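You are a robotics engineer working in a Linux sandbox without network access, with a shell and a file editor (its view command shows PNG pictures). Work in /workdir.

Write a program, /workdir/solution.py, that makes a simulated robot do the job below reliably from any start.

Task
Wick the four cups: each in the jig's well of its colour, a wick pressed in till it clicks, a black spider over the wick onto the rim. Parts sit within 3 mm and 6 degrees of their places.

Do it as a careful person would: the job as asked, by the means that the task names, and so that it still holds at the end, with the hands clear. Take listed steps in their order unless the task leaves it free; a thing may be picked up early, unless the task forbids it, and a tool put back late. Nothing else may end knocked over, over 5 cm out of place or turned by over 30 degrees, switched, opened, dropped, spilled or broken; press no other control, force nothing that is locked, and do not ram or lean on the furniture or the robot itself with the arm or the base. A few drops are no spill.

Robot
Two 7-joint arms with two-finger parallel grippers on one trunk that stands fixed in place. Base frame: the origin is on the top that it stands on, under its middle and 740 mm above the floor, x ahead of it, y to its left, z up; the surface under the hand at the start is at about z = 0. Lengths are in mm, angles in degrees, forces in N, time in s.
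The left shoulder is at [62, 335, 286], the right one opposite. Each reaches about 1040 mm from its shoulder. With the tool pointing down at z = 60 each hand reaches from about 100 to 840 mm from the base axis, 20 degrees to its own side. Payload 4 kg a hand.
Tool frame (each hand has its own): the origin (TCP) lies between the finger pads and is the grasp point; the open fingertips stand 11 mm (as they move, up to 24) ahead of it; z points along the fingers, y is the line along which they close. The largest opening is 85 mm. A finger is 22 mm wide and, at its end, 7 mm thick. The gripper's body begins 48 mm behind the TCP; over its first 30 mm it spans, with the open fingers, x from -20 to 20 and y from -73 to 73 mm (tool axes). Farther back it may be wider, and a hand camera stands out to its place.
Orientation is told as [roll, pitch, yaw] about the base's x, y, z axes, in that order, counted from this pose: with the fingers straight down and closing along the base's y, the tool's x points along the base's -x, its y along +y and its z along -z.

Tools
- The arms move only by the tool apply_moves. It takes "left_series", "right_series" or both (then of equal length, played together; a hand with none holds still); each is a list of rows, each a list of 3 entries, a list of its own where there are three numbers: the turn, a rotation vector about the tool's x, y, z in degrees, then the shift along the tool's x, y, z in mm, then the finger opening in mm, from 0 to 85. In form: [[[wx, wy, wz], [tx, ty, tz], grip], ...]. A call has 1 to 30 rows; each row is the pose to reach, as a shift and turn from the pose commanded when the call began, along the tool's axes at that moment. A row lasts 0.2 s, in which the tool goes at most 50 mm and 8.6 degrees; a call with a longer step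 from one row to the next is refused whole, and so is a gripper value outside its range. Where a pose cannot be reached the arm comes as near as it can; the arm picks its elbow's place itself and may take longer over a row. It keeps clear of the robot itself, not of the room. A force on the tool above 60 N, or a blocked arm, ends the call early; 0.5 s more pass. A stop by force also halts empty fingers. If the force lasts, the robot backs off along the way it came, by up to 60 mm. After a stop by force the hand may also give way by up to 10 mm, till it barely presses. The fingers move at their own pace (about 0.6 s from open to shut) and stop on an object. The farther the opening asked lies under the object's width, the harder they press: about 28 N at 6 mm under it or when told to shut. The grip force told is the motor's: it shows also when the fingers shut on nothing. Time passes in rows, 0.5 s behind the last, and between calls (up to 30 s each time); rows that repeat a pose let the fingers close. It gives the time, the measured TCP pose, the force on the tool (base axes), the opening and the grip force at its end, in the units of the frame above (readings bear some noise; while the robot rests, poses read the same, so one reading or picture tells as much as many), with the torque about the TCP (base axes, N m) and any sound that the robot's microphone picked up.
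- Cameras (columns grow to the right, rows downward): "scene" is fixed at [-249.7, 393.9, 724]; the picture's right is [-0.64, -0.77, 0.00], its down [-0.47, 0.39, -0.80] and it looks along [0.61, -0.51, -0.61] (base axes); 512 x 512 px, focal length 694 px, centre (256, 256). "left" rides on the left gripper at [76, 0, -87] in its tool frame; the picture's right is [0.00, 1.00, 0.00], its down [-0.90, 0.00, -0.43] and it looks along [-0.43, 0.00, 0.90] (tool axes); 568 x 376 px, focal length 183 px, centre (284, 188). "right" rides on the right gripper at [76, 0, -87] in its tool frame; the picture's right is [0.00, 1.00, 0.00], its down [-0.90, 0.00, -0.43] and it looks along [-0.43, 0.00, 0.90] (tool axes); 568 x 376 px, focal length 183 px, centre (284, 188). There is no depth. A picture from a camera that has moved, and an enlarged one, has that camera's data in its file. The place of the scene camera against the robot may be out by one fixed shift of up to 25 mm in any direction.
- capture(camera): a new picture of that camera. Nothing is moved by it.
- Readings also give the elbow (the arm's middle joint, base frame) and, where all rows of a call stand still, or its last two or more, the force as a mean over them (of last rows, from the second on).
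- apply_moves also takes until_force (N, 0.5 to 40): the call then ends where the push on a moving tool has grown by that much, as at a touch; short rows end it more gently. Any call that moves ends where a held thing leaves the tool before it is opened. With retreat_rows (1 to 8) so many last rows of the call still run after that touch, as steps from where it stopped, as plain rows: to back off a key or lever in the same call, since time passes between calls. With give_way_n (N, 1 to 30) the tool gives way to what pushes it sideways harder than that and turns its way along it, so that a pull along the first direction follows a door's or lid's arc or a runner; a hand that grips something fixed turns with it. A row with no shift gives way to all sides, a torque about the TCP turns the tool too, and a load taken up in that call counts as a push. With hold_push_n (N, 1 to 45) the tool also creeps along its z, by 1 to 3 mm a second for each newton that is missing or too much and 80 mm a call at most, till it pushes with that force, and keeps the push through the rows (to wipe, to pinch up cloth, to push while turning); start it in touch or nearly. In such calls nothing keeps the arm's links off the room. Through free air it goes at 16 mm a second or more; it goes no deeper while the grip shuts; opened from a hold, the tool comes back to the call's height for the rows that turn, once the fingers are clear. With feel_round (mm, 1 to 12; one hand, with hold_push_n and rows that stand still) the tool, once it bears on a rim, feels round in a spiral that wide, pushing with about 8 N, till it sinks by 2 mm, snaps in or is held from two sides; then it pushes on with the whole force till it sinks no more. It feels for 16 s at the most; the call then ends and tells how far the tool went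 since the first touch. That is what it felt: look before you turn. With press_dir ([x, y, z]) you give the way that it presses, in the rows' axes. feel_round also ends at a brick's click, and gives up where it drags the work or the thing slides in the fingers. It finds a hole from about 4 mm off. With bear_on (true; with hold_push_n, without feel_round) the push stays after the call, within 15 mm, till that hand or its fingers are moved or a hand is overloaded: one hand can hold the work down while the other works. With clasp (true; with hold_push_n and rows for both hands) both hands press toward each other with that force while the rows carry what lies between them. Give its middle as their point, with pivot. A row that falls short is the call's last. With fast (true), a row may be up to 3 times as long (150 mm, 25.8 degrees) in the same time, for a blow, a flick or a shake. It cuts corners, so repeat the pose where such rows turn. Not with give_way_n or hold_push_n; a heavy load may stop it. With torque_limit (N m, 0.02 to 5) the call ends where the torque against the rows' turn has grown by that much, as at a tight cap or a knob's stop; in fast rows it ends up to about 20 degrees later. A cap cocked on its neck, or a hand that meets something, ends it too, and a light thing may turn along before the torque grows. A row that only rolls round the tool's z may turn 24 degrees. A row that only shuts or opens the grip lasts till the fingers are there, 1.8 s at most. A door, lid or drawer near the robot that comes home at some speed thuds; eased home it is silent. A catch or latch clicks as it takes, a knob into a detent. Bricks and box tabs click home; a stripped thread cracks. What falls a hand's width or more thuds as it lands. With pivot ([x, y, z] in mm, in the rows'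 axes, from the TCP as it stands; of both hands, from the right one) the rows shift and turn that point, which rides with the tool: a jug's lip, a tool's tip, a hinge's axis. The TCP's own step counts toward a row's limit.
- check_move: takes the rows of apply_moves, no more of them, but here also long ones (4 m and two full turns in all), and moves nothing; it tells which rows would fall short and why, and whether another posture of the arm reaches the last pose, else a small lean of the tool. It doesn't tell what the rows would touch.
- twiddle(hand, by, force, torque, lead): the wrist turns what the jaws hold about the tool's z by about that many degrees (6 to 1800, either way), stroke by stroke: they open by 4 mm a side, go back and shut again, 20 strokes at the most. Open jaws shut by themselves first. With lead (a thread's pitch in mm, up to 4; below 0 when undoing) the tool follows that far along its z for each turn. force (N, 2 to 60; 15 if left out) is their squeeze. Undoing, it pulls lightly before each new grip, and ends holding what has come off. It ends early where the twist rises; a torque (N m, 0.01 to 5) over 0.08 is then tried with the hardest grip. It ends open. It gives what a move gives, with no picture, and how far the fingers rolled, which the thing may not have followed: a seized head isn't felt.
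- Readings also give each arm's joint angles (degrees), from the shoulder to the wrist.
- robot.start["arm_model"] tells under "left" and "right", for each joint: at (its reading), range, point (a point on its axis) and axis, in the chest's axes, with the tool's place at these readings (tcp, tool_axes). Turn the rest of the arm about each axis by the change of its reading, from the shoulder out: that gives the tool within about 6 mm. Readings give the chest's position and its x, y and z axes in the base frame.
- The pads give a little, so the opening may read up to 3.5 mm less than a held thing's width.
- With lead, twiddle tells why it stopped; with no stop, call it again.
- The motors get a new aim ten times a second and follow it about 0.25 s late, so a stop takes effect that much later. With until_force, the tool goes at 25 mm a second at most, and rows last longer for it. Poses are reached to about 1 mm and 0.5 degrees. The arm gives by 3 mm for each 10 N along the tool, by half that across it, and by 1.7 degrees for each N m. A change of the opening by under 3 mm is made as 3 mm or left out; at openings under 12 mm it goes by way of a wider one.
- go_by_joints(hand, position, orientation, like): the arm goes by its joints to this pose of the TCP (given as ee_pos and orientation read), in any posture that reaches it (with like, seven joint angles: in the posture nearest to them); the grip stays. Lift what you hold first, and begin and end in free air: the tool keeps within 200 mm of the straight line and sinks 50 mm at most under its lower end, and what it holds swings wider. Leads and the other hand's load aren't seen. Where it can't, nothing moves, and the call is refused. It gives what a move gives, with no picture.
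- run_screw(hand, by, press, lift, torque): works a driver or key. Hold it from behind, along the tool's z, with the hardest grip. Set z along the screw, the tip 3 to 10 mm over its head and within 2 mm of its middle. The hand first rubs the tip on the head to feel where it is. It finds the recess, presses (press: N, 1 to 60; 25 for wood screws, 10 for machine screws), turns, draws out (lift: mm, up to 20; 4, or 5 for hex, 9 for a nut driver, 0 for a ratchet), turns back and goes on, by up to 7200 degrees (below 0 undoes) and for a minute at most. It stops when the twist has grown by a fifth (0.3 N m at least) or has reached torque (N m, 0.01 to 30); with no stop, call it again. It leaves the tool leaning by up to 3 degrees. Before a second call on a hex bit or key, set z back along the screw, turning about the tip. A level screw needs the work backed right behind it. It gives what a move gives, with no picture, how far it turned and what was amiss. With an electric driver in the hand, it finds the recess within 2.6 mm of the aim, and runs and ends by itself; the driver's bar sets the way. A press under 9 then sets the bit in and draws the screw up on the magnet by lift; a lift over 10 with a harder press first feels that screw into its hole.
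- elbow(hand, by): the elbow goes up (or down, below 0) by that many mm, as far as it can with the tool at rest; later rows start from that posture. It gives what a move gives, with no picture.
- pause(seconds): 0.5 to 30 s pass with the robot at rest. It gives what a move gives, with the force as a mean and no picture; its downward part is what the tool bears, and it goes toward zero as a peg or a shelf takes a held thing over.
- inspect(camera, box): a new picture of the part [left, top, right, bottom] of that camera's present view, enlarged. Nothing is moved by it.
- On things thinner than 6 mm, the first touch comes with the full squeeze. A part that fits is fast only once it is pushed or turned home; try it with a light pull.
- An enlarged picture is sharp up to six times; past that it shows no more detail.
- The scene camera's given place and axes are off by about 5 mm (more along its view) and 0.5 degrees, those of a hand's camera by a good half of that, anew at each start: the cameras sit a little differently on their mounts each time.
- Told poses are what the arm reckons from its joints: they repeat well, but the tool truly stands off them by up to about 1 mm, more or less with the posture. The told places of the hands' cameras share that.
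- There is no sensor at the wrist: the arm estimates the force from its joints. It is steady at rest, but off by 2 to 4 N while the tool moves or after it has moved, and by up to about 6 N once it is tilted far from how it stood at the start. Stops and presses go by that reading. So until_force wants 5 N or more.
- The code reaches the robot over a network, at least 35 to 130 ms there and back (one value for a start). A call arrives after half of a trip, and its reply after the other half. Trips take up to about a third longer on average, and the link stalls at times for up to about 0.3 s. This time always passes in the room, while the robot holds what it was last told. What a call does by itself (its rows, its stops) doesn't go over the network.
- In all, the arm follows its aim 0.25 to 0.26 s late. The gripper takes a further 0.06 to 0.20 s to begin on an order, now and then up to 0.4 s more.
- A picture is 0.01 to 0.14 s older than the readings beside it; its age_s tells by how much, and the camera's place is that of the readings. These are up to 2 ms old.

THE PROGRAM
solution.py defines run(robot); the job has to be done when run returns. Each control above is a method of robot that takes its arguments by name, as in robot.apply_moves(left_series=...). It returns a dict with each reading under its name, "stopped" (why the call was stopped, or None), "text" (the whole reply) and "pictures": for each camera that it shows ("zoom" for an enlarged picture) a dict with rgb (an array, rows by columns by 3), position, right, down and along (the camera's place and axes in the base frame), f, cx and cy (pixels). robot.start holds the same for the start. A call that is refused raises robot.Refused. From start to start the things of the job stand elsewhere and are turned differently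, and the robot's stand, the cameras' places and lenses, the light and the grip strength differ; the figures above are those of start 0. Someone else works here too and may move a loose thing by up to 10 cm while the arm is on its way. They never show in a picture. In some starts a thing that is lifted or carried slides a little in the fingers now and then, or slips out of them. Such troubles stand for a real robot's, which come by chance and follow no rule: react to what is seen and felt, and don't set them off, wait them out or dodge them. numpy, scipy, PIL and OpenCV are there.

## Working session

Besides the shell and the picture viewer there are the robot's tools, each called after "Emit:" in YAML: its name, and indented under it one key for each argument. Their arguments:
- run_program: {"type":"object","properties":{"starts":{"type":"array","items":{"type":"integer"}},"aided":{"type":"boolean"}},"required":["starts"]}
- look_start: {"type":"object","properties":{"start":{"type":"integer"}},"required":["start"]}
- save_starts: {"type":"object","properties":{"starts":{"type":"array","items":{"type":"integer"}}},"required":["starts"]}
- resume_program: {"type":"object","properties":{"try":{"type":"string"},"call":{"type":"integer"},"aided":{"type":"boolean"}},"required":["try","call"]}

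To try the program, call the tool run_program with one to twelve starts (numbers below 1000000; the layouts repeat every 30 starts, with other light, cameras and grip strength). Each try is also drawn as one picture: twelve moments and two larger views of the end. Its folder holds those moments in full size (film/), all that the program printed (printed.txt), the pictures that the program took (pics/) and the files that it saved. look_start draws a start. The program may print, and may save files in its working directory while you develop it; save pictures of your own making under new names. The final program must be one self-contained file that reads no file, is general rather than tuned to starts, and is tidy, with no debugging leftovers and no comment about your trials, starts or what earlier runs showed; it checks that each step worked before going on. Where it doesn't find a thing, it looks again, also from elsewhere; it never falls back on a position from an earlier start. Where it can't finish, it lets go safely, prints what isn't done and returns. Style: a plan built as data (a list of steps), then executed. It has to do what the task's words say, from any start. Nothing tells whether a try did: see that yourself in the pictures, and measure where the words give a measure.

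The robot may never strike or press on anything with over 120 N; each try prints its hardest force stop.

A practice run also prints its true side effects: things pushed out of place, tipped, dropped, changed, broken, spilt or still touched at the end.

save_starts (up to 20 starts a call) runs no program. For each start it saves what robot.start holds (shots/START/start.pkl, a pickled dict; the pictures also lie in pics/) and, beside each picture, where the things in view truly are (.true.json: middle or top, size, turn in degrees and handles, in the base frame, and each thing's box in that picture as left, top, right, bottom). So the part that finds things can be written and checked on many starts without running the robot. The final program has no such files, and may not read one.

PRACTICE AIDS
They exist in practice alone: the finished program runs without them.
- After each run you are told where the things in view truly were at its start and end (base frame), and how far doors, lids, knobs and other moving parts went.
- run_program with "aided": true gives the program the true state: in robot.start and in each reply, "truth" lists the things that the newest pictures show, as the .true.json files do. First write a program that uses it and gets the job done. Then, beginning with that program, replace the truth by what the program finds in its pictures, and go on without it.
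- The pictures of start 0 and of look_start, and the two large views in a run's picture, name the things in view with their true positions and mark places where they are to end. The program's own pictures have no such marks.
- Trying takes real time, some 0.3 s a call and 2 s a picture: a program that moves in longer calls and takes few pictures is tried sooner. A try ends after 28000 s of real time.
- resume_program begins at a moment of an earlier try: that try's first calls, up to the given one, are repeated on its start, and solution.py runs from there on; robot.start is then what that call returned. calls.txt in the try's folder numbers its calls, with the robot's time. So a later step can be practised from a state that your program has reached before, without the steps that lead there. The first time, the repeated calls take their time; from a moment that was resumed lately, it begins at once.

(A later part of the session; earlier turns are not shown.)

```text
r grip [ 183.8 -420.8   46.1] J [-26  33  21 138 -21  36  18] F [ 2.4 -1.5  2.3] w 16.1  []
r over [185.2  -0.7 164.2] J [ 60  34 -16  94   9  76  -4] F [ 2.4 -0.7  0.9] w 16.1  []
   touch True [-0.4  0.4  0.1] [-0.7 -0.4  1.9]
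r set [184.6   0.3 105.2] J [ 60  39 -15  97  10  68  -5] F [ 1.1 -2.   2.3] w 16.1 stopped in row 11 (right hand): the force on the tool changed by as much as was asked; the []
   now [('candle cup', [182.0, -8.0, 44.0], 0, [14.0, 74.0]), ('wick spider', [179.0, -2.0, 79.0], 0, [67.0, 92.0]), ('stiff wick', [182.0, -8.0, 65.0], 0, [19.0, 111.0])] [183.  -8.  67.]
plan spider [ 277. -340.    8.] [183. -86.  67.] [  6.5  12.  -31.5  93.5] rho -30 29
r grip [ 279.8 -342.9   45.6] J [ -1  29  10 137 -20  26  -1] F [-0.2 -1.3 -0.1] w 15.2  []
r over [183.1 -82.1 163.3] J [ 52  17 -21 119  12  56  12] F [ 2.2 -1.8 -1.3] w 15.2  []
   touch True [ 0.3 -0.4 -0. ] [ 0.9 -0.1  1.4]
r set [183.  -82.2 104.5] J [ 54  24 -19 123  17  45   7] F [ 0.4 -1.2  2.1] w 15.2 stopped in row 11 (right hand): the force on the tool changed by as much as was asked; the []
   now [('candle cup', [182.0, -85.0, 44.0], 0, [14.0, 74.0]), ('wick spider', [180.0, -80.0, 79.0], 0, [67.0, 92.0]), ('stiff wick', [182.0, -85.0, 65.0], 0, [19.0, 111.0])] [183. -86.  67.]
plan spider [ 270. -422.    8.] [ 183. -164.   67.] [  5.1   8.  -22.8 102.2] rho 0 47
r grip [ 271.8 -423.3   44.6] J [-13  28  13 138 -15  22  18] F [-1.1 -2.3  1.5] w 15.2  []
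SETBACK the right hand did not get there (stopped in row 10 (right hand): the held thing left the tool; the commanded pose is now the measured one)
r  [ 274.  -283.   163.2] J [ 15   6   0 131   3  49  17] F [-0.4 -1.2 -2.7] w 6.4 stopped in row 10 (right hand): the held thing left the tool; the commanded pose is now th ['thud']
r  [ 274.  -282.8  163.2] J [ 15   6   0 131   3  49  17] F [ 0.3 -0.9 -0.9] w 6.4  []
[]
   CHANGED {'name': 'wick spider', 'centre': [285.0, -307.0, 20.0], 'size': [56.0, 48.0, 25.0], 'yaw': -7.0, 'tilt': 0, 'foot_top_z': [8.0, 33.0]}

start 23: the program ran to its end; ended at 495 s after 487 calls; force stops 0; side effects: none; picture: runs/008_start23/film.png
truly, at the start (base frame, mm): wicking jig middle [298.0, -108.0, 16.0], turned 75.0 degrees; candle cup middle [299.0, 143.0, 38.0], turned -80.0 degrees; wick spider middle [294.0, -386.0, 20.0], turned -90.0 degrees; candle cup middle [370.0, 245.0, 38.0], turned -80.0 degrees; wick spider middle [294.0, -468.0, 20.0], turned -90.0 degrees; candle cup middle [284.0, 229.0, 38.0], turned -80.0 degrees; wick spider middle [371.0, -382.0, 20.0], turned -42.0 degrees; candle cup middle [386.0, 158.0, 38.0], turned -80.0 degrees; wick spider middle [386.0, -468.0, 20.0], turned -90.0 degrees; stiff wick middle [268.0, -317.0, 54.0], turned -90.0 degrees; stiff wick middle [316.0, -317.0, 54.0], turned -90.0 degrees; stiff wick middle [364.0, -317.0, 54.0], turned -90.0 degrees; stiff wick middle [412.0, -317.0, 54.0], turned -90.0 degrees; wicking leaflet middle [594.0, -83.0, 133.0], turned -97.0 degrees; wick board middle [340.0, -402.0, 4.0], turned -90.0 degrees; cup board middle [335.0, 194.0, 4.0], turned -80.0 degrees
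truly, at the end (base frame, mm): wicking jig middle [298.0, -108.0, 16.0], turned 75.0 degrees; candle cup middle [261.0, -219.0, 44.0], turned -111.0 degrees; wick spider middle [265.0, -215.0, 79.0], turned -44.0 degrees; candle cup middle [280.0, -144.0, 44.0], turned -129.0 degrees; wick spider middle [305.0, -64.0, 79.0], turned -45.0 degrees; candle cup middle [300.0, -69.0, 44.0], turned -114.0 degrees; wick spider middle [316.0, 10.0, 79.0], turned 75.0 degrees; candle cup middle [321.0, 8.0, 44.0], turned -103.0 degrees; wick spider middle [386.0, -468.0, 20.0], turned -90.0 degrees; stiff wick middle [261.0, -219.0, 65.0], turned -83.0 degrees; stiff wick middle [280.0, -144.0, 65.0], turned -54.0 degrees; stiff wick middle [300.0, -69.0, 65.0], turned -47.0 degrees; stiff wick middle [321.0, 8.0, 65.0], turned -59.0 degrees; wick board middle [340.0, -402.0, 4.0], turned -90.0 degrees; cup board middle [335.0, 194.0, 4.0], turned -80.0 degrees; wicking leaflet middle [594.0, -83.0, 133.0], turned -97.0 degrees
-57.    1.3] {'name': 'wick spider', 'centre': [302.0, -412.0, 20.0], 'size': [56.0, 48.0, 25.0], 'yaw': -89.0, 'tilt': 0, 'foot_top_z': [8.0, 33.0]}
   SLID lifted spider [   7.3   56.5 -117.6] tool [  8.6 -56.4 117.5] {'name': 'wick spider', 'centre': [302.0, -412.0, 20.0], 'size': [56.0, 48.0, 25.0], 'yaw': -89.0, 'tilt': 0, 'foot_top_z': [8.0, 33.0]}
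r over [ 282.9 -142.5  163.2] J [ 45  15   8 119  -3  53  -5] F [-1.6 -1.4  1.4] w 5.1  []
   SLID over spider [-19.7 -75.5 -59.1] tool [-45.5  55.9  66.2] {'name': 'wick spider', 'centre': [265.0, -215.0, 79.0], 'size': [56.0, 48.0, 25.0], 'yaw': -44.0, 'tilt': 0, 'foot_top_z': [67.0, 92.0]}
   SLID near spider [ -39.2 -150.4 -107.3] tool [-91.8 111.6 121.6] {'name': 'wick spider', 'centre': [265.0, -215.0, 79.0], 'size': [56.0, 48.0, 25.0], 'yaw': -44.0, 'tilt': 0, 'foot_top_z': [67.0, 92.0]}
   touch False [ 0.3 -0.1 -6.1] [-0.1 -1.9 -0.4]
r set [302.6 -66.9 157.1] J [ 51  23   8 108  -6  56 -10] F [-1.9 -1.8  0. ] w 5.1  []
   now [('candle cup', [280.0, -144.0, 44.0], 0, [14.0, 74.0]), ('stiff wick', [280.0, -144.0, 65.0], 0, [19.0, 111.0])] [ 280.2 -143.6   67. ]
plan spider [ 296. -412.    8.] [300. -68.  67.] [  4.1   8.   -3.2 400.8] rho 15 -7
r grip [ 298.5 -412.2   44.9] J [ -1  30  20 135 -18  25  34] F [-0.2 -0.8 -0.4] w 16.0  []
r over [302.5 -67.  162.9] J [ 52  22   8 108  -4  57  -1] F [-2.1  0.1  0.9] w 16.0  []
   touch True [-0.5 -0.4 -0.4] [ 0.1 -0.5  0.9]
r set [302.  -66.8 103.7] J [ 51  28   7 112  -5  46   0] F [-0.7 -0.3  1.8] w 16.0 stopped in row 11 (right hand): the force on the tool changed by as much as was asked; the []
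   now [('wick spider', [305.0, -64.0, 79.0], 0, [67.0, 92.0]), ('candle cup', [300.0, -69.0, 44.0], 0, [14.0, 74.0]), ('stiff wick', [300.0, -69.0, 65.0], 0, [19.0, 111.0])] [300.4 -68.3  67. ]
plan spider [ 367. -387.    8.] [321.   7.  67.] [  2.6   4.  -39.6  77.4] rho -30 24
r grip [ 367.1 -387.6   44.3] J [  4  32  23 128 -29  29   3] F [-0.1 -0.1  1.6] w 16.0  []
r over [320.4   8.3 162.4] J [53 27  0 99  2 56 22] F [-0.9 -0.6  0.5] w 16.0  []
   touch True [ 0.9  0.5 -0.3] [ 0.6 -0.8  0.9]
r set [321.8   8.9 103.3] J [ 53  33   0 103   2  47  22] F [-0.7 -0.8  2.3] w 16.0 stopped in row 11 (right hand): the force on the tool changed by as much as was asked; the []
   now [('wick spider', [316.0, 10.0, 79.0], 0, [67.0, 92.0]), ('candle cup', [321.0, 8.0, 44.0], 0, [14.0, 74.0]), ('stiff wick', [321.0, 8.0, 65.0], 0, [19.0, 111.0])] [320.6   7.1  67. ]

start 25: the program ran to its end; ended at 466 s after 485 calls; force stops 0; side effects: none; picture: runs/008_start25/film.png
truly, at the start (base frame, mm): wicking jig middle [175.0, -47.0, 16.0], turned -90.0 degrees; candle cup middle [198.0, 191.0, 38.0], turned -89.0 degrees; wick spider middle [194.0, -336.0, 20.0], turned -90.0 degrees; candle cup middle [284.0, 281.0, 38.0], turned -89.0 degrees; wick spider middle [194.0, -418.0, 20.0], turned -90.0 degrees; candle cup middle [196.0, 279.0, 38.0], turned -89.0 degrees; wick spider middle [298.0, -342.0, 20.0], turned 179.0 degrees; candle cup middle [286.0, 193.0, 38.0], turned -89.0 degrees; wick spider middle [286.0, -418.0, 20.0], turned -90.0 degrees; stiff wick middle [168.0, -267.0, 54.0], turned -90.0 degrees; stiff wick middle [216.0, -267.0, 54.0], turned -90.0 degrees; stiff wick middle [264.0, -267.0, 54.0], turned -90.0 degrees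; stiff wick middle [312.0, -267.0, 54.0], turned -90.0 degrees; wicking leaflet middle [527.0, -56.0, 133.0], turned -91.0 degrees; wick board middle [240.0, -352.0, 4.0], turned -90.0 degrees
truly, at the end (base frame, mm): wicking jig middle [175.0, -47.0, 16.0], turned -90.0 degrees; candle cup middle [183.0, 70.0, 44.0], turned -108.0 degrees; wick spider middle [181.0, 76.0, 79.0], turned 28.0 degrees; candle cup middle [183.0, -8.0, 44.0], turned -146.0 degrees; wick spider middle [180.0, -4.0, 79.0], turned 29.0 degrees; candle cup middle [184.0, -86.0, 44.0], turned -141.0 degrees; wick spider middle [189.0, -85.0, 79.0], turned -89.0 degrees; candle cup middle [183.0, -164.0, 44.0], turned -133.0 degrees; wick spider middle [274.0, -338.0, 20.0], turned -89.0 degrees; stiff wick middle [183.0, 70.0, 65.0], turned -45.0 degrees; stiff wick middle [183.0, -8.0, 65.0], turned -44.0 degrees; stiff wick middle [184.0, -86.0, 65.0], turned -45.0 degrees; stiff wick middle [183.0, -164.0, 65.0], turned -58.0 degrees; wick board middle [240.0, -352.0, 4.0], turned -90.0 degrees; cup board middle [241.0, 236.0, 4.0], turned -89.0 degrees; wicking leaflet middle [527.0, -56.0, 133.0], turned -91.0 degrees
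] F [0.9 1.2 3.7] w 15.6 stopped in row 11 (right hand): the force on the tool changed by as much as was asked; the []
   now [('candle cup', [183.0, -8.0, 44.0], 0, [14.0, 74.0]), ('wick spider', [180.0, -4.0, 79.0], 0, [67.0, 92.0]), ('stiff wick', [183.0, -8.0, 65.0], 0, [19.0, 111.0])] [183.  -8.  67.]
plan spider [ 298. -336.    8.] [183. -86.  67.] [  4.1   8.  -15.2  75.8] rho -15 12
r grip [ 300.5 -336.2   45.1] J [ -1  28   2 136  -6  22  -5] F [1.2 1.8 2.2] w 15.6  []
r over [183.5 -82.7 163.3] J [ 41  16 -28 121  10  53   0] F [ 2.8  0.  -0.3] w 15.1  []
   touch True [ 0.2  0.5 -0.3] [ 0.4  0.8 -1.3]
r set [183.9 -82.8 103.8] J [ 45  23 -25 126  16  41  -7] F [1.3 1.1 1.4] w 15.1 stopped in row 11 (right hand): the force on the tool changed by as much as was asked; the []
   now [('candle cup', [184.0, -86.0, 44.0], 0, [14.0, 74.0]), ('wick spider', [189.0, -85.0, 79.0], 0, [67.0, 92.0]), ('stiff wick', [184.0, -86.0, 65.0], 0, [19.0, 111.0])] [183. -86.  67.]
plan spider [ 280. -418.    8.] [ 183. -164.   67.] [  4.3   8.  -35.9  84.1] rho -15 29
r grip [ 282.1 -419.5   44.7] J [-17  28   8 136 -12  23   2] F [-0.3  0.4  3.2] w 4.7  []
   CHANGED {'name': 'wick spider', 'centre': [274.0, -338.0, 20.0], 'size': [56.0, 48.0, 25.0], 'yaw': -89.0, 'tilt': 0, 'foot_top_z': [8.0, 33.0]}
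   SLID grasp spider [-11.8  79.8   0.4] tool [-55.5 -58.2   7.3] {'name': 'wick spider', 'centre': [274.0, -338.0, 20.0], 'size': [56.0, 48.0, 25.0], 'yaw': -89.0, 'tilt': 0, 'foot_top_z': [8.0, 33.0]}
   SLID lifted spider [ -12.4   80.4 -118.8] tool [-39.7 -58.5 125.4] {'name': 'wick spider', 'centre': [274.0, -338.0, 20.0], 'size': [56.0, 48.0, 25.0], 'yaw': -89.0, 'tilt': 0, 'foot_top_z': [8.0, 33.0]}
r over [ 183.3 -162.2  163.6] J [ 31   6 -29 132   8  49  16] F [ 2.5 -0.2  2. ] w 5.2  []
   SLID over spider [ -0.2  80.1 -59.5] tool [87.4 -8.6 47.4] {'name': 'wick spider', 'centre': [189.0, -85.0, 79.0], 'size': [56.0, 48.0, 25.0], 'yaw': -89.0, 'tilt': 0, 'foot_top_z': [67.0, 92.0]}
   SLID near spider [  -1.   159.3 -108.3] tool [172.3 -17.7  84.3] {'name': 'wick spider', 'centre': [189.0, -85.0, 79.0], 'size': [56.0, 48.0, 25.0], 'yaw': -89.0, 'tilt': 0, 'foot_top_z': [67.0, 92.0]}
   touch False [ 0.3 -0.5 -5.5] [ 0.8 -1.6  1.8]
r set [ 183.7 -241.8  158.1] J [ 22  -1 -21 141   6  46  34] F [ 0.8 -0.5  2.6] w 5.2  []
   now [('candle cup', [183.0, -164.0, 44.0], 0, [14.0, 74.0]), ('stiff wick', [183.0, -164.0, 65.0], 0, [19.0, 111.0])] [ 183. -164.   67.]

start 26: the program ran to its end; ended at 465 s after 464 calls; force stops 0; side effects: none; picture: runs/008_start26/film.png
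truly, at the start (base frame, mm): wicking jig middle [271.0, -6.0, 16.0], turned 128.0 degrees; candle cup middle [238.0, 223.0, 38.0], turned -78.0 degrees; wick spider middle [244.0, -286.0, 20.0], turned -90.0 degrees; candle cup middle [305.0, 327.0, 38.0], turned -78.0 degrees; wick spider middle [244.0, -368.0, 20.0], turned -90.0 degrees; candle cup middle [219.0, 309.0, 38.0], turned -78.0 degrees; wick spider middle [336.0, -286.0, 20.0], turned -90.0 degrees; candle cup middle [324.0, 241.0, 38.0], turned -78.0 degrees; wick spider middle [336.0, -368.0, 20.0], turned -90.0 degrees; stiff wick middle [218.0, -217.0, 54.0], turned -90.0 degrees; stiff wick middle [266.0, -217.0, 54.0], turned -90.0 degrees; stiff wick middle [314.0, -217.0, 54.0], turned -90.0 degrees; stiff wick middle [362.0, -217.0, 54.0], turned -90.0 degrees; wicking leaflet middle [562.0, 2.0, 133.0], turned -91.0 degrees; cup board middle [272.0, 275.0, 4.0], turned -78.0 degrees; wick board middle [290.0, -302.0, 4.0], turned -90.0 degrees
truly, at the end (base frame, mm): wicking jig middle [271.0, -6.0, 16.0], turned 128.0 degrees; candle cup middle [237.0, 223.0, 38.0], turned -79.0 degrees; wick spider middle [340.0, -110.0, 43.0], turned -110.0 degrees; candle cup middle [289.0, -42.0, 44.0], turned -135.0 degrees; wick spider middle [289.0, -34.0, 79.0], turned 4.0 degrees; candle cup middle [241.0, 19.0, 44.0], turned -116.0 degrees; wick spider middle [241.0, 25.0, 79.0], turned 8.0 degrees; candle cup middle [193.0, 81.0, 44.0], turned -120.0 degrees; wick spider middle [193.0, 88.0, 79.0], turned 8.0 degrees; stiff wick middle [334.0, -106.0, 61.0], turned -83.0 degrees; stiff wick middle [266.0, -139.0, 6.0], turned 35.0 degrees; stiff wick middle [241.0, 19.0, 65.0], turned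 -52.0 degrees; stiff wick middle [193.0, 81.0, 65.0], turned -40.0 degrees; wick board middle [290.0, -302.0, 4.0], turned -90.0 degrees; cup board middle [271.0, 275.0, 4.0], turned -78.0 degrees
r', [340.0, -110.0, 43.0], 10, [24.0, 61.0]), ('stiff wick', [334.0, -106.0, 61.0], 4, [14.0, 107.0])] [ 336.7 -103.1   67. ]
plan spider [ 238. -368.    8.] [289. -42.  67.] [  8.2  16.  -25.6  72.4] rho -15 20
r grip [ 243.3 -370.4   45.7] J [-18  29  -1 138  -3  27  -5] F [-1.3 -2.3  1.8] w 15.2  []
r over [290.3 -37.  163.9] J [ 34  32 -31  98  20  70  -1] F [-2.2 -2.2 -0.1] w 14.9  []
   SLID over spider [0.6 1.  0.9] tool [ 0.9  0.2 -1.2] {'name': 'wick spider', 'centre': [289.0, -35.0, 142.0], 'size': [56.0, 48.0, 25.0], 'yaw': 4.0, 'tilt': 4, 'foot_top_z': [127.0, 156.0]}
   SLID near spider [0.8 1.3 0.8] tool [ 1.2  0.3 -1.2] {'name': 'wick spider', 'centre': [289.0, -34.0, 131.0], 'size': [56.0, 48.0, 25.0], 'yaw': 4.0, 'tilt': 4, 'foot_top_z': [116.0, 145.0]}
   touch True [-0.6 -0.1 -3.5] [0.1 0.  0. ]
r set [289.8 -36.5 101.3] J [ 36  38 -29 101  23  61  -4] F [-2.4 -2.4  0.6] w 14.9 stopped in row 11 (right hand): the force on the tool changed by as much as was asked; the []
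   now [('candle cup', [289.0, -42.0, 44.0], 0, [14.0, 74.0]), ('wick spider', [289.0, -34.0, 79.0], 0, [67.0, 92.0])] [288.7 -41.7  67. ]
plan spider [ 330. -286.    8.] [241.  20.  67.] [ 3.7  4.  -4.6 93.4] rho -15 30
r grip [ 331.  -286.4   44.7] J [  2  29  -6 133   6  21 -19] F [-1.8 -1.7  2.3] w 16.1  []
r over [240.8  21.6 163.2] J [ 37  29 -38 104  22  58   7] F [-1.6 -0.5  0.5] w 16.1  []
   touch True [ 0.6 -0.9 -0.3] [-2.5 -0.8  1.7]
r set [241.2  20.3 103.3] J [ 40  35 -34 108  27  49   3] F [-2.9 -1.5  1.9] w 16.1 stopped in row 11 (right hand): the force on the tool changed by as much as was asked; the []
   now [('candle cup', [241.0, 19.0, 44.0], 0, [14.0, 74.0]), ('wick spider', [241.0, 25.0, 79.0], 0, [67.0, 92.0]), ('stiff wick', [241.0, 19.0, 65.0], 0, [19.0, 111.0])] [240.7  19.8  67. ]
plan spider [ 330. -368.    8.] [193.  81.  67.] [ 3.5  4.  -7.  91. ] rho 0 18
r grip [ 331.2 -367.7   45.1] J [-11  29  -4 133   5  21  -4] F [-1.2 -0.5  0.6] w 16.1  []
r over [192.3  82.6 162.5] J [ 49  33 -36  96  22  61  -2] F [-1.1 -1.7 -0.4] w 15.5  []
   touch True [0.2 0.4 0.2] [-1.3  0.7  2.7]
r set [192.8  83.1 103.8] J [ 50  38 -34 100  27  53  -6] F [-1.5 -1.9  1.9] w 15.5 stopped in row 11 (right hand): the force on the tool changed by as much as was asked; the []
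   now [('candle cup', [193.0, 81.0, 44.0], 0, [14.0, 74.0]), ('wick spider', [193.0, 88.0, 79.0], 0, [67.0, 92.0]), ('stiff wick', [193.0, 81.0, 65.0], 0, [19.0, 111.0])] [192.7  81.3  67. ]

start 29: the program ran to its end; ended at 435 s after 471 calls; force stops 0; side effects: none; picture: runs/008_start29/film.png
truly, at the start (base frame, mm): wicking jig middle [317.0, -120.0, 16.0], turned 139.0 degrees; candle cup middle [294.0, 150.0, 38.0], turned -88.0 degrees; wick spider middle [294.0, -386.0, 20.0], turned -90.0 degrees; candle cup middle [379.0, 240.0, 38.0], turned -88.0 degrees; wick spider middle [294.0, -468.0, 20.0], turned -90.0 degrees; candle cup middle [291.0, 238.0, 38.0], turned -88.0 degrees; wick spider middle [386.0, -386.0, 20.0], turned -90.0 degrees; candle cup middle [382.0, 152.0, 38.0], turned -88.0 degrees; wick spider middle [386.0, -468.0, 20.0], turned -90.0 degrees; stiff wick middle [268.0, -317.0, 54.0], turned -90.0 degrees; stiff wick middle [316.0, -317.0, 54.0], turned -90.0 degrees; stiff wick middle [364.0, -317.0, 54.0], turned -90.0 degrees; stiff wick middle [412.0, -317.0, 54.0], turned -90.0 degrees; wicking leaflet middle [609.0, -100.0, 133.0], turned -92.0 degrees; wick board middle [340.0, -402.0, 4.0], turned -90.0 degrees; cup board middle [336.0, 195.0, 4.0], turned -88.0 degrees
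truly, at the end (base frame, mm): wicking jig middle [317.0, -120.0, 16.0], turned 139.0 degrees; candle cup middle [401.0, -203.0, 44.0], turned -112.0 degrees; wick spider middle [407.0, -205.0, 79.0], turned -102.0 degrees; candle cup middle [341.0, -151.0, 44.0], turned -132.0 degrees; wick spider middle [280.0, -94.0, 79.0], turned 18.0 degrees; candle cup middle [283.0, -100.0, 44.0], turned -129.0 degrees; wick spider middle [221.0, -43.0, 79.0], turned 19.0 degrees; candle cup middle [224.0, -49.0, 44.0], turned -125.0 degrees; wick spider middle [386.0, -468.0, 20.0], turned -90.0 degrees; stiff wick middle [401.0, -203.0, 65.0], turned -74.0 degrees; stiff wick middle [341.0, -151.0, 65.0], turned -62.0 degrees; stiff wick middle [283.0, -100.0, 65.0], turned -48.0 degrees; stiff wick middle [224.0, -49.0, 65.0], turned -33.0 degrees; wick board middle [340.0, -402.0, 4.0], turned -90.0 degrees; cup board middle [336.0, 195.0, 4.0], turned -88.0 degrees; wicking leaflet middle [609.0, -100.0, 133.0], turned -92.0 degrees
: 'wick spider', 'centre': [331.0, -421.0, 20.0], 'size': [56.0, 48.0, 25.0], 'yaw': -85.0, 'tilt': 0, 'foot_top_z': [8.0, 33.0]}
   SLID lifted spider [  37.3   46.  -118.9] tool [ -4.6 -55.2 120.7] {'name': 'wick spider', 'centre': [331.0, -421.0, 20.0], 'size': [56.0, 48.0, 25.0], 'yaw': -85.0, 'tilt': 0, 'foot_top_z': [8.0, 33.0]}
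r over [ 343.4 -150.   163.5] J [  8  24 -34 111  17  58  -3] F [-1.8 -1.4  0.4] w 6.0  []
   SLID over spider [ 59.4 -51.5 -59.4] tool [ 9.2 78.4 59. ] {'name': 'wick spider', 'centre': [407.0, -205.0, 79.0], 'size': [56.0, 48.0, 25.0], 'yaw': -102.0, 'tilt': 0, 'foot_top_z': [67.0, 92.0]}
   SLID near spider [ 119.1 -103.6 -107.3] tool [ 16.4 157.5 106.6] {'name': 'wick spider', 'centre': [407.0, -205.0, 79.0], 'size': [56.0, 48.0, 25.0], 'yaw': -102.0, 'tilt': 0, 'foot_top_z': [67.0, 92.0]}
   touch False [ 0.5 -0.1 -6.5] [ 0.2 -1.1  1.6]
r set [284.1 -98.1 157. ] J [ 19  23 -35 113  15  55 -15] F [-1.4 -0.4  0.7] w 6.0  []
   now [('candle cup', [341.0, -151.0, 44.0], 0, [14.0, 74.0]), ('stiff wick', [341.0, -151.0, 65.0], 0, [19.0, 111.0])] [ 341.2 -151.6   67. ]
plan spider [ 325. -422.    8.] [ 282. -100.   67.] [  3.    4.  -33.2  70.8] rho -15 24
r grip [ 326.2 -422.5   44.7] J [-23  29  -4 132   4  21 -17] F [-0.5  0.2  0.6] w 15.9  []
r over [282.9 -99.6 161.8] J [ 14  21 -42 117  19  51   3] F [-1.2  0.3  0.1] w 15.9  []
   touch True [ 0.  -0.3  0.2] [-0.6 -0.5  0.8]
r set [282.8 -99.4 103.8] J [ 20  28 -36 121  26  42  -4] F [-2.3  0.   0.9] w 15.9 stopped in row 11 (right hand): the force on the tool changed by as much as was asked; the []
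   now [('wick spider', [280.0, -94.0, 79.0], 0, [67.0, 92.0]), ('candle cup', [283.0, -100.0, 44.0], 0, [14.0, 74.0]), ('stiff wick', [283.0, -100.0, 65.0], 0, [19.0, 111.0])] [ 282.3 -100.5   67. ]
plan spider [ 380. -386.    8.] [223. -49.  67.] [  2.2   0.  -24.1  84.9] rho -15 24
r grip [ 379.7 -386.    44.3] J [-15  31  -7 128  10  21 -24] F [-2.1  0.6  0.7] w 14.8  []
r over [223.5 -49.6 161.8] J [ 22  20 -47 120  20  47   3] F [-1.1  0.3  1. ] w 14.8  []
   touch True [ 0.2 -0.1  0.2] [-0.7 -0.2  1.8]
r set [223.7 -49.4 103.2] J [ 29  27 -39 124  29  36  -4] F [-2.7 -0.1  1.2] w 14.8 stopped in row 11 (right hand): the force on the tool changed by as much as was asked; the []
   now [('wick spider', [221.0, -43.0, 79.0], 0, [67.0, 92.0]), ('candle cup', [224.0, -49.0, 44.0], 0, [14.0, 74.0]), ('stiff wick', [224.0, -49.0, 65.0], 0, [19.0, 111.0])] [223.5 -49.3  67. ]
```

```bash
cd /workdir && ls dev dev/src runs | head -80 && cat dev/src/10_head.py
```

```text
dev:
a.png
aided.py
base.py
layouts.py
m.png
mont.py
plan.png
plan.py
scenes.png
src
tab.py
util.py

dev/src:
10_head.py
20_motion.py

runs:
003_start1
004_start1
005_start25
006_start1
007_start2
008_start0
008_start10
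008_start13
008_start16
008_start17
008_start20
008_start23
008_start25
008_start26
008_start29
008_start3
008_start7
"""Wick four candle cups: cups into their wells, wicks clicked in, spiders onto the rims.

Lengths are in mm, angles in degrees, forces in N; places are in the robot's base frame.
A tool attitude is told as a heading (the way its camera side faces) and a tilt (about the
line along which the fingers close, the camera side going down).
"""
from dataclasses import dataclass, field

import cv2
import numpy as np
from scipy import ndimage, optimize
from scipy.spatial.transform import Rotation

# The jig, in its own frame: x along the row of wells, y away from the labels.
COLOURS = ("pink", "teal", "orange", "purple")
JIG_HALF = (162.0, 52.0)
JIG_TOP = 32.0
WELL_X = (-117.0, -39.0, 39.0, 117.0)
WELL_Y = 8.0
WELL_FLOOR = 14.0
LABEL_Y = -38.0
LABEL_HALF = (22.0, 9.0)

# The parts; heights count from a part's foot.
BOARD_TOP = 8.0
CUP_RADIUS, CUP_HEIGHT = 26.0, 60.0
WICK_RADIUS, WICK_HEIGHT = 10.0, 92.0
SPIDER_RADIUS, SPIDER_HEIGHT = 30.0, 25.0
RIM = WELL_FLOOR + CUP_HEIGHT
WICK_SEAT = 19.0
SPIDER_SEAT = RIM - 7.0

# The leaflet leans back on its stand.
LEAFLET_HALF, LEAFLET_TOP, LEAFLET_LEAN = 210.0, 265.0, 0.5

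# The robot.
UPPER_ARM, FOREARM, WRIST = 420.8, 314.5, 309.5
SHOULDER = {"left": np.array([62.0, 335.0, 286.0]), "right": np.array([62.0, -335.0, 286.0])}
FINGERS_DOWN = np.diag([-1.0, 1.0, -1.0])
UP = np.array([0.0, 0.0, 1.0])
HIGH = 330.0


class Setback(Exception):
    """A step did not work out; it may be tried anew."""


def wrap(angle, period=360.0):
    return (angle + period / 2) % period - period / 2


def along(angle):
    """Level unit vector(s) of a heading."""
    angle = np.radians(angle)
    return np.stack([np.cos(angle), np.sin(angle), np.zeros_like(angle)], -1)


def bearing(vector):
    return float(np.degrees(np.arctan2(vector[1], vector[0])))


def turn(rotvec):
    return Rotation.from_rotvec(rotvec, degrees=True).as_matrix()


def spin(angle):
    return turn([0.0, 0.0, angle])


def attitude(heading, tilt=0.0):
    return spin(heading - 180.0) @ turn([0.0, -tilt, 0.0]) @ FINGERS_DOWN


def apart(a, b):
    """Level distance between two places."""
    return float(np.hypot(a[0] - b[0], a[1] - b[1]))


@dataclass
class Pose:
    """A place and axes (the columns of R)."""
    p: np.ndarray
    R: np.ndarray = field(default_factory=lambda: np.eye(3))

    def __matmul__(self, other):
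        return Pose(self.p + self.R @ other.p, self.R @ other.R)

    def inverse(self):
        return Pose(-self.R.T @ self.p, self.R.T)

    def points(self, local):
        return np.asarray(local, float) @ self.R.T + self.p

    def shifted(self, by):
        return Pose(self.p + by, self.R)

    def at_height(self, z):
        return Pose(np.array([self.p[0], self.p[1], z]), self.R)

    def offset_to(self, other):
        """Turn and shift, along this pose's axes, that lead to the other pose."""
        return (Rotation.from_matrix(self.R.T @ other.R).as_rotvec(degrees=True),
                self.R.T @ (other.p - self.p))

    @property
    def yaw(self):
        return bearing(self.R[:, 0])

    @property
    def lean(self):
        return float(np.degrees(np.arccos(np.clip(self.R[2, 2], -1, 1))))


def upright(x, y, z, yaw=0.0):
    return Pose(np.array([x, y, z], float), spin(yaw))
```

```bash
cd /workdir && cat dev/src/20_motion.py
```

```text
# ---------------------------------------------------------------- reach and clearance

def fingertip(opening):
    """How far the fingertips stand ahead of the TCP."""
    return min(24.0, np.sqrt(57.15 ** 2 - (opening / 2 - 4.9) ** 2) - 32.0)


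def strain(side, pose):
    """How awkward a pose is for an arm with its elbow up; infinite if it is out of reach."""
    span = pose.p - WRIST * pose.R[:, 2] - SHOULDER[side]
    reach = np.linalg.norm(span)
    if not 258.0 < reach < 715.0:
        return np.inf
    ahead = span / reach
    across = np.cross(UP, ahead)
    across /= np.linalg.norm(across)
    part = (reach ** 2 + UPPER_ARM ** 2 - FOREARM ** 2) / (2 * reach)
    elbow = part * ahead + np.sqrt(UPPER_ARM ** 2 - part ** 2) * np.cross(ahead, across)
    hinge = np.cross((span - elbow) / FOREARM, pose.R[:, 2])
    bend = np.degrees(np.arctan2(np.linalg.norm(hinge), (span - elbow) @ pose.R[:, 2] / FOREARM))
    twist = np.degrees(np.arctan2(np.linalg.norm(np.cross(across, hinge)), across @ hinge))
    roll = np.degrees(np.arctan2(hinge @ pose.R[:, 0], -hinge @ pose.R[:, 1]))
    if not 12.0 < bend < 110.0 or twist > 100.0 or abs(roll) > 135.0:
        return np.inf
    return (max(0.0, 270.0 - reach) + max(0.0, 22.0 - bend) + max(0.0, bend - 100.0)
            + (twist / 30.0) ** 2 + (roll / 50.0) ** 2)


def block(x, y, z, step=8.0):
    """Points that fill a box given by its three ranges."""
    axes = [np.linspace(lo, hi, int(np.ceil((hi - lo) / step)) + 1) for lo, hi in (x, y, z)]
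    return np.stack(np.meshgrid(*axes), -1).reshape(-1, 3)


def hand_points(opening):
    """Points in the tool frame that outline the fingers, the gripper, its camera and the wrist."""
    tip, inner = fingertip(opening), opening / 2
    finger = np.vstack([block((-11, 11), (inner, inner + 7), (tip - 8, tip)),
                        block((-8, 8), (inner + 7, inner + 14), (tip - 38, tip - 10)),
                        block((-14, 14), (inner + 10, inner + 31), (tip - 70, tip - 45), 10)])
    return np.vstack([finger, finger * [1, -1, 1],
                      block((-20, 20), (-62, 62), (-78, -48), 14),
                      block((58, 94), (-16, 16), (-105, -69), 12),
                      block((-45, 85), (-48, 48), (-190, -130), 33),
                      block((-40, 40), (-40, 40), (-350, -230), 40)])


@dataclass
class Room:
    """What a hand must keep clear of: upright posts (x, y, radius, top) and the leaflet."""
    posts: np.ndarray
    leaflet: Pose

    def clearance(self, points):
        level = np.hypot(points[:, None, 0] - self.posts[:, 0],
                         points[:, None, 1] - self.posts[:, 1]) - self.posts[:, 2]
        above = points[:, None, 2] - self.posts[:, 3]
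        gaps = np.where((level > 0) & (above > 0), np.hypot(level, above), np.maximum(level, above))
        back, aside, z = self.leaflet.inverse().points(points).T
        off_leaflet = np.max([np.abs(aside) - LEAFLET_HALF, z - LEAFLET_TOP,
                              (LEAFLET_LEAN * z - back) / np.hypot(1, LEAFLET_LEAN)], axis=0)
        return float(min(gaps.min(), off_leaflet.min()))


ROBOT_POSTS = [(0, 0, 50, 900), (45, 0, 35, 95), (60, 330, 50, 330), (60, -330, 50, 330)]


# ---------------------------------------------------------------- moving

def subdivide(path, step, angle_step=7.5):
    """Poses along path(0..1), close enough together to be rows of a move."""
    for count in range(1, 400):
        poses = [path(k / count) for k in range(count + 1)]
        steps = [a.offset_to(b) for a, b in zip(poses, poses[1:])]
        if all(np.linalg.norm(w) <= angle_step and np.linalg.norm(t) <= step for w, t in steps):
            break
    return poses[1:]


def line(start, end, step=40.0):
    w, _ = start.offset_to(end)
    return subdivide(lambda s: Pose(start.p + s * (end.p - start.p), start.R @ turn(s * w)), step)


class Arm:
    """One arm: its readings, the pose it was last told, and its ways of moving."""

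    def __init__(self, robot, side):
        self.robot, self.side = robot, side
        self.heard = []
        self.note(robot.start)
        self.aim = self.pose
        self.opening = 85.0
        self.camera = Camera(robot, side)

    def note(self, reply):
        def read(name):
            return np.array(reply[f"{self.side}_{name}"], float)
        R = Rotation.from_euler("xyz", read("orientation"), degrees=True).as_matrix()
        self.pose = Pose(read("ee_pos"), R @ FINGERS_DOWN)
        self.force, self.joints, self.elbow = read("force"), read("joint angles"), read("elbow")
        self.width = float(read("width"))
        self.stopped = reply["stopped"]
        if reply.get("heard"):
            self.heard.append(str(reply["heard"]))

    def follow(self, poses, **options):
        """Pass through the poses; tells whether the last one was reached."""
        for first in range(0, len(poses), 30):
            part = poses[first:first + 30]
            rows = [[w.tolist(), t.tolist(), self.opening]
                    for w, t in (self.aim.offset_to(pose) for pose in part)]
            reply = self.robot.apply_moves(**{f"{self.side}_series": rows}, **options)
            self.note(reply)
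            self.aim = part[-1]
            fell_short = any("out of reach" in key for key in reply)
            if self.stopped or fell_short:
                self.aim = self.pose
                return False
        return True

    def go(self, pose, step=40.0):
        """Go straight to a pose through free air."""
        if not self.follow(line(self.aim, pose, step)):
            raise Setback(f"the {self.side} hand did not get there ({self.stopped or 'out of reach'})")

    def rest(self):
        self.note(self.robot.pause(seconds=0.5))

    def settle(self, pose):
        """Go to a pose and take out the error that the readings show."""
        self.go(pose, step=20.0)
        for _ in range(2):
            self.rest()
            error = pose.p - self.pose.p
            if np.linalg.norm(error) < 0.4:
                break
            self.go(self.aim.shifted(error))

    def feel(self, shift, force=7.0):
        """Move slowly by a shift until the hand meets something; tells whether it did."""
        return not self.follow(line(self.aim, self.aim.shifted(shift), 5.0), until_force=force)

    def grip(self, opening):
        self.opening = float(opening)
        self.follow([self.aim])

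    def outward(self, place):
        return bearing(np.asarray(place) - SHOULDER[self.side])

    def polar(self, pose):
        """The wrist's distance and bearing from the shoulder, and the tool's height and attitude."""
        span = pose.p - WRIST * pose.R[:, 2] - SHOULDER[self.side]
        heading = bearing(pose.R[:, 1]) + 90.0
        tilt = np.degrees(np.arctan2(-pose.R[2, 0], -pose.R[2, 2]))
        return np.array([np.hypot(span[0], span[1]), bearing(span), pose.p[2],
                         wrap(heading - bearing(span)), tilt])

    def arc(self, start, end, step=35.0):
        """A way round the shoulder on which the wrist never rolls through its limit."""
        a, b = self.polar(start), self.polar(end)
        roll = self.joints[6] * (1.0 if self.side == "left" else -1.0)
        if abs(a[3]) > 120.0 and abs(roll) > 100.0 and a[3] * roll > 0:
            a[3] -= 360.0 * np.sign(a[3])

        def plain(q):
            R = attitude(q[1] + q[3], q[4])
            return Pose(SHOULDER[self.side] + q[0] * along(q[1]) + WRIST * R[:, 2], R).at_height(q[2])
        rests = [plain(a).offset_to(start), plain(b).offset_to(end)]

        def path(s):
            w, t = ((1 - s) * u + s * v for u, v in zip(*rests))
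            return plain(a + s * (b - a)) @ Pose(t, turn(w))
        return subdivide(path, step)

    def travel(self, goal, room, floor, load=np.zeros((0, 3))):
        """Rise, swing over and sink to the goal, no lower than the floor and clear of the room."""
        points = np.vstack([hand_points(self.opening), load])
        lowest = max(floor, min(self.aim.p[2], goal.p[2]))
        for z in np.append(np.arange(lowest, HIGH + 60.0, 30.0), max(lowest, HIGH + 60.0)):
            start = self.aim.at_height(max(z, self.aim.p[2]))
            end = goal.at_height(max(z, goal.p[2]))
            way = self.arc(start, end)
            wanted = min(15.0, room.clearance(start.points(points)), room.clearance(end.points(points)))
            if min(room.clearance(pose.points(points)) for pose in way) >= max(wanted, 6.0):
                break
        if not self.follow(line(self.aim, start) + way + line(end, goal)):
            raise Setback(f"the {self.side} hand did not get there ({self.stopped or 'out of reach'})")
        self.keep_elbow_up()

    def keep_elbow_up(self):
        span = self.pose.p - WRIST * self.pose.R[:, 2] - SHOULDER[self.side]
        aside = np.cross(along(bearing(span)), self.elbow - SHOULDER[self.side])[2]
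        if abs(aside) > 110.0:
            self.note(self.robot.elbow(hand=self.side, by=120.0))
            self.aim = self.pose
```

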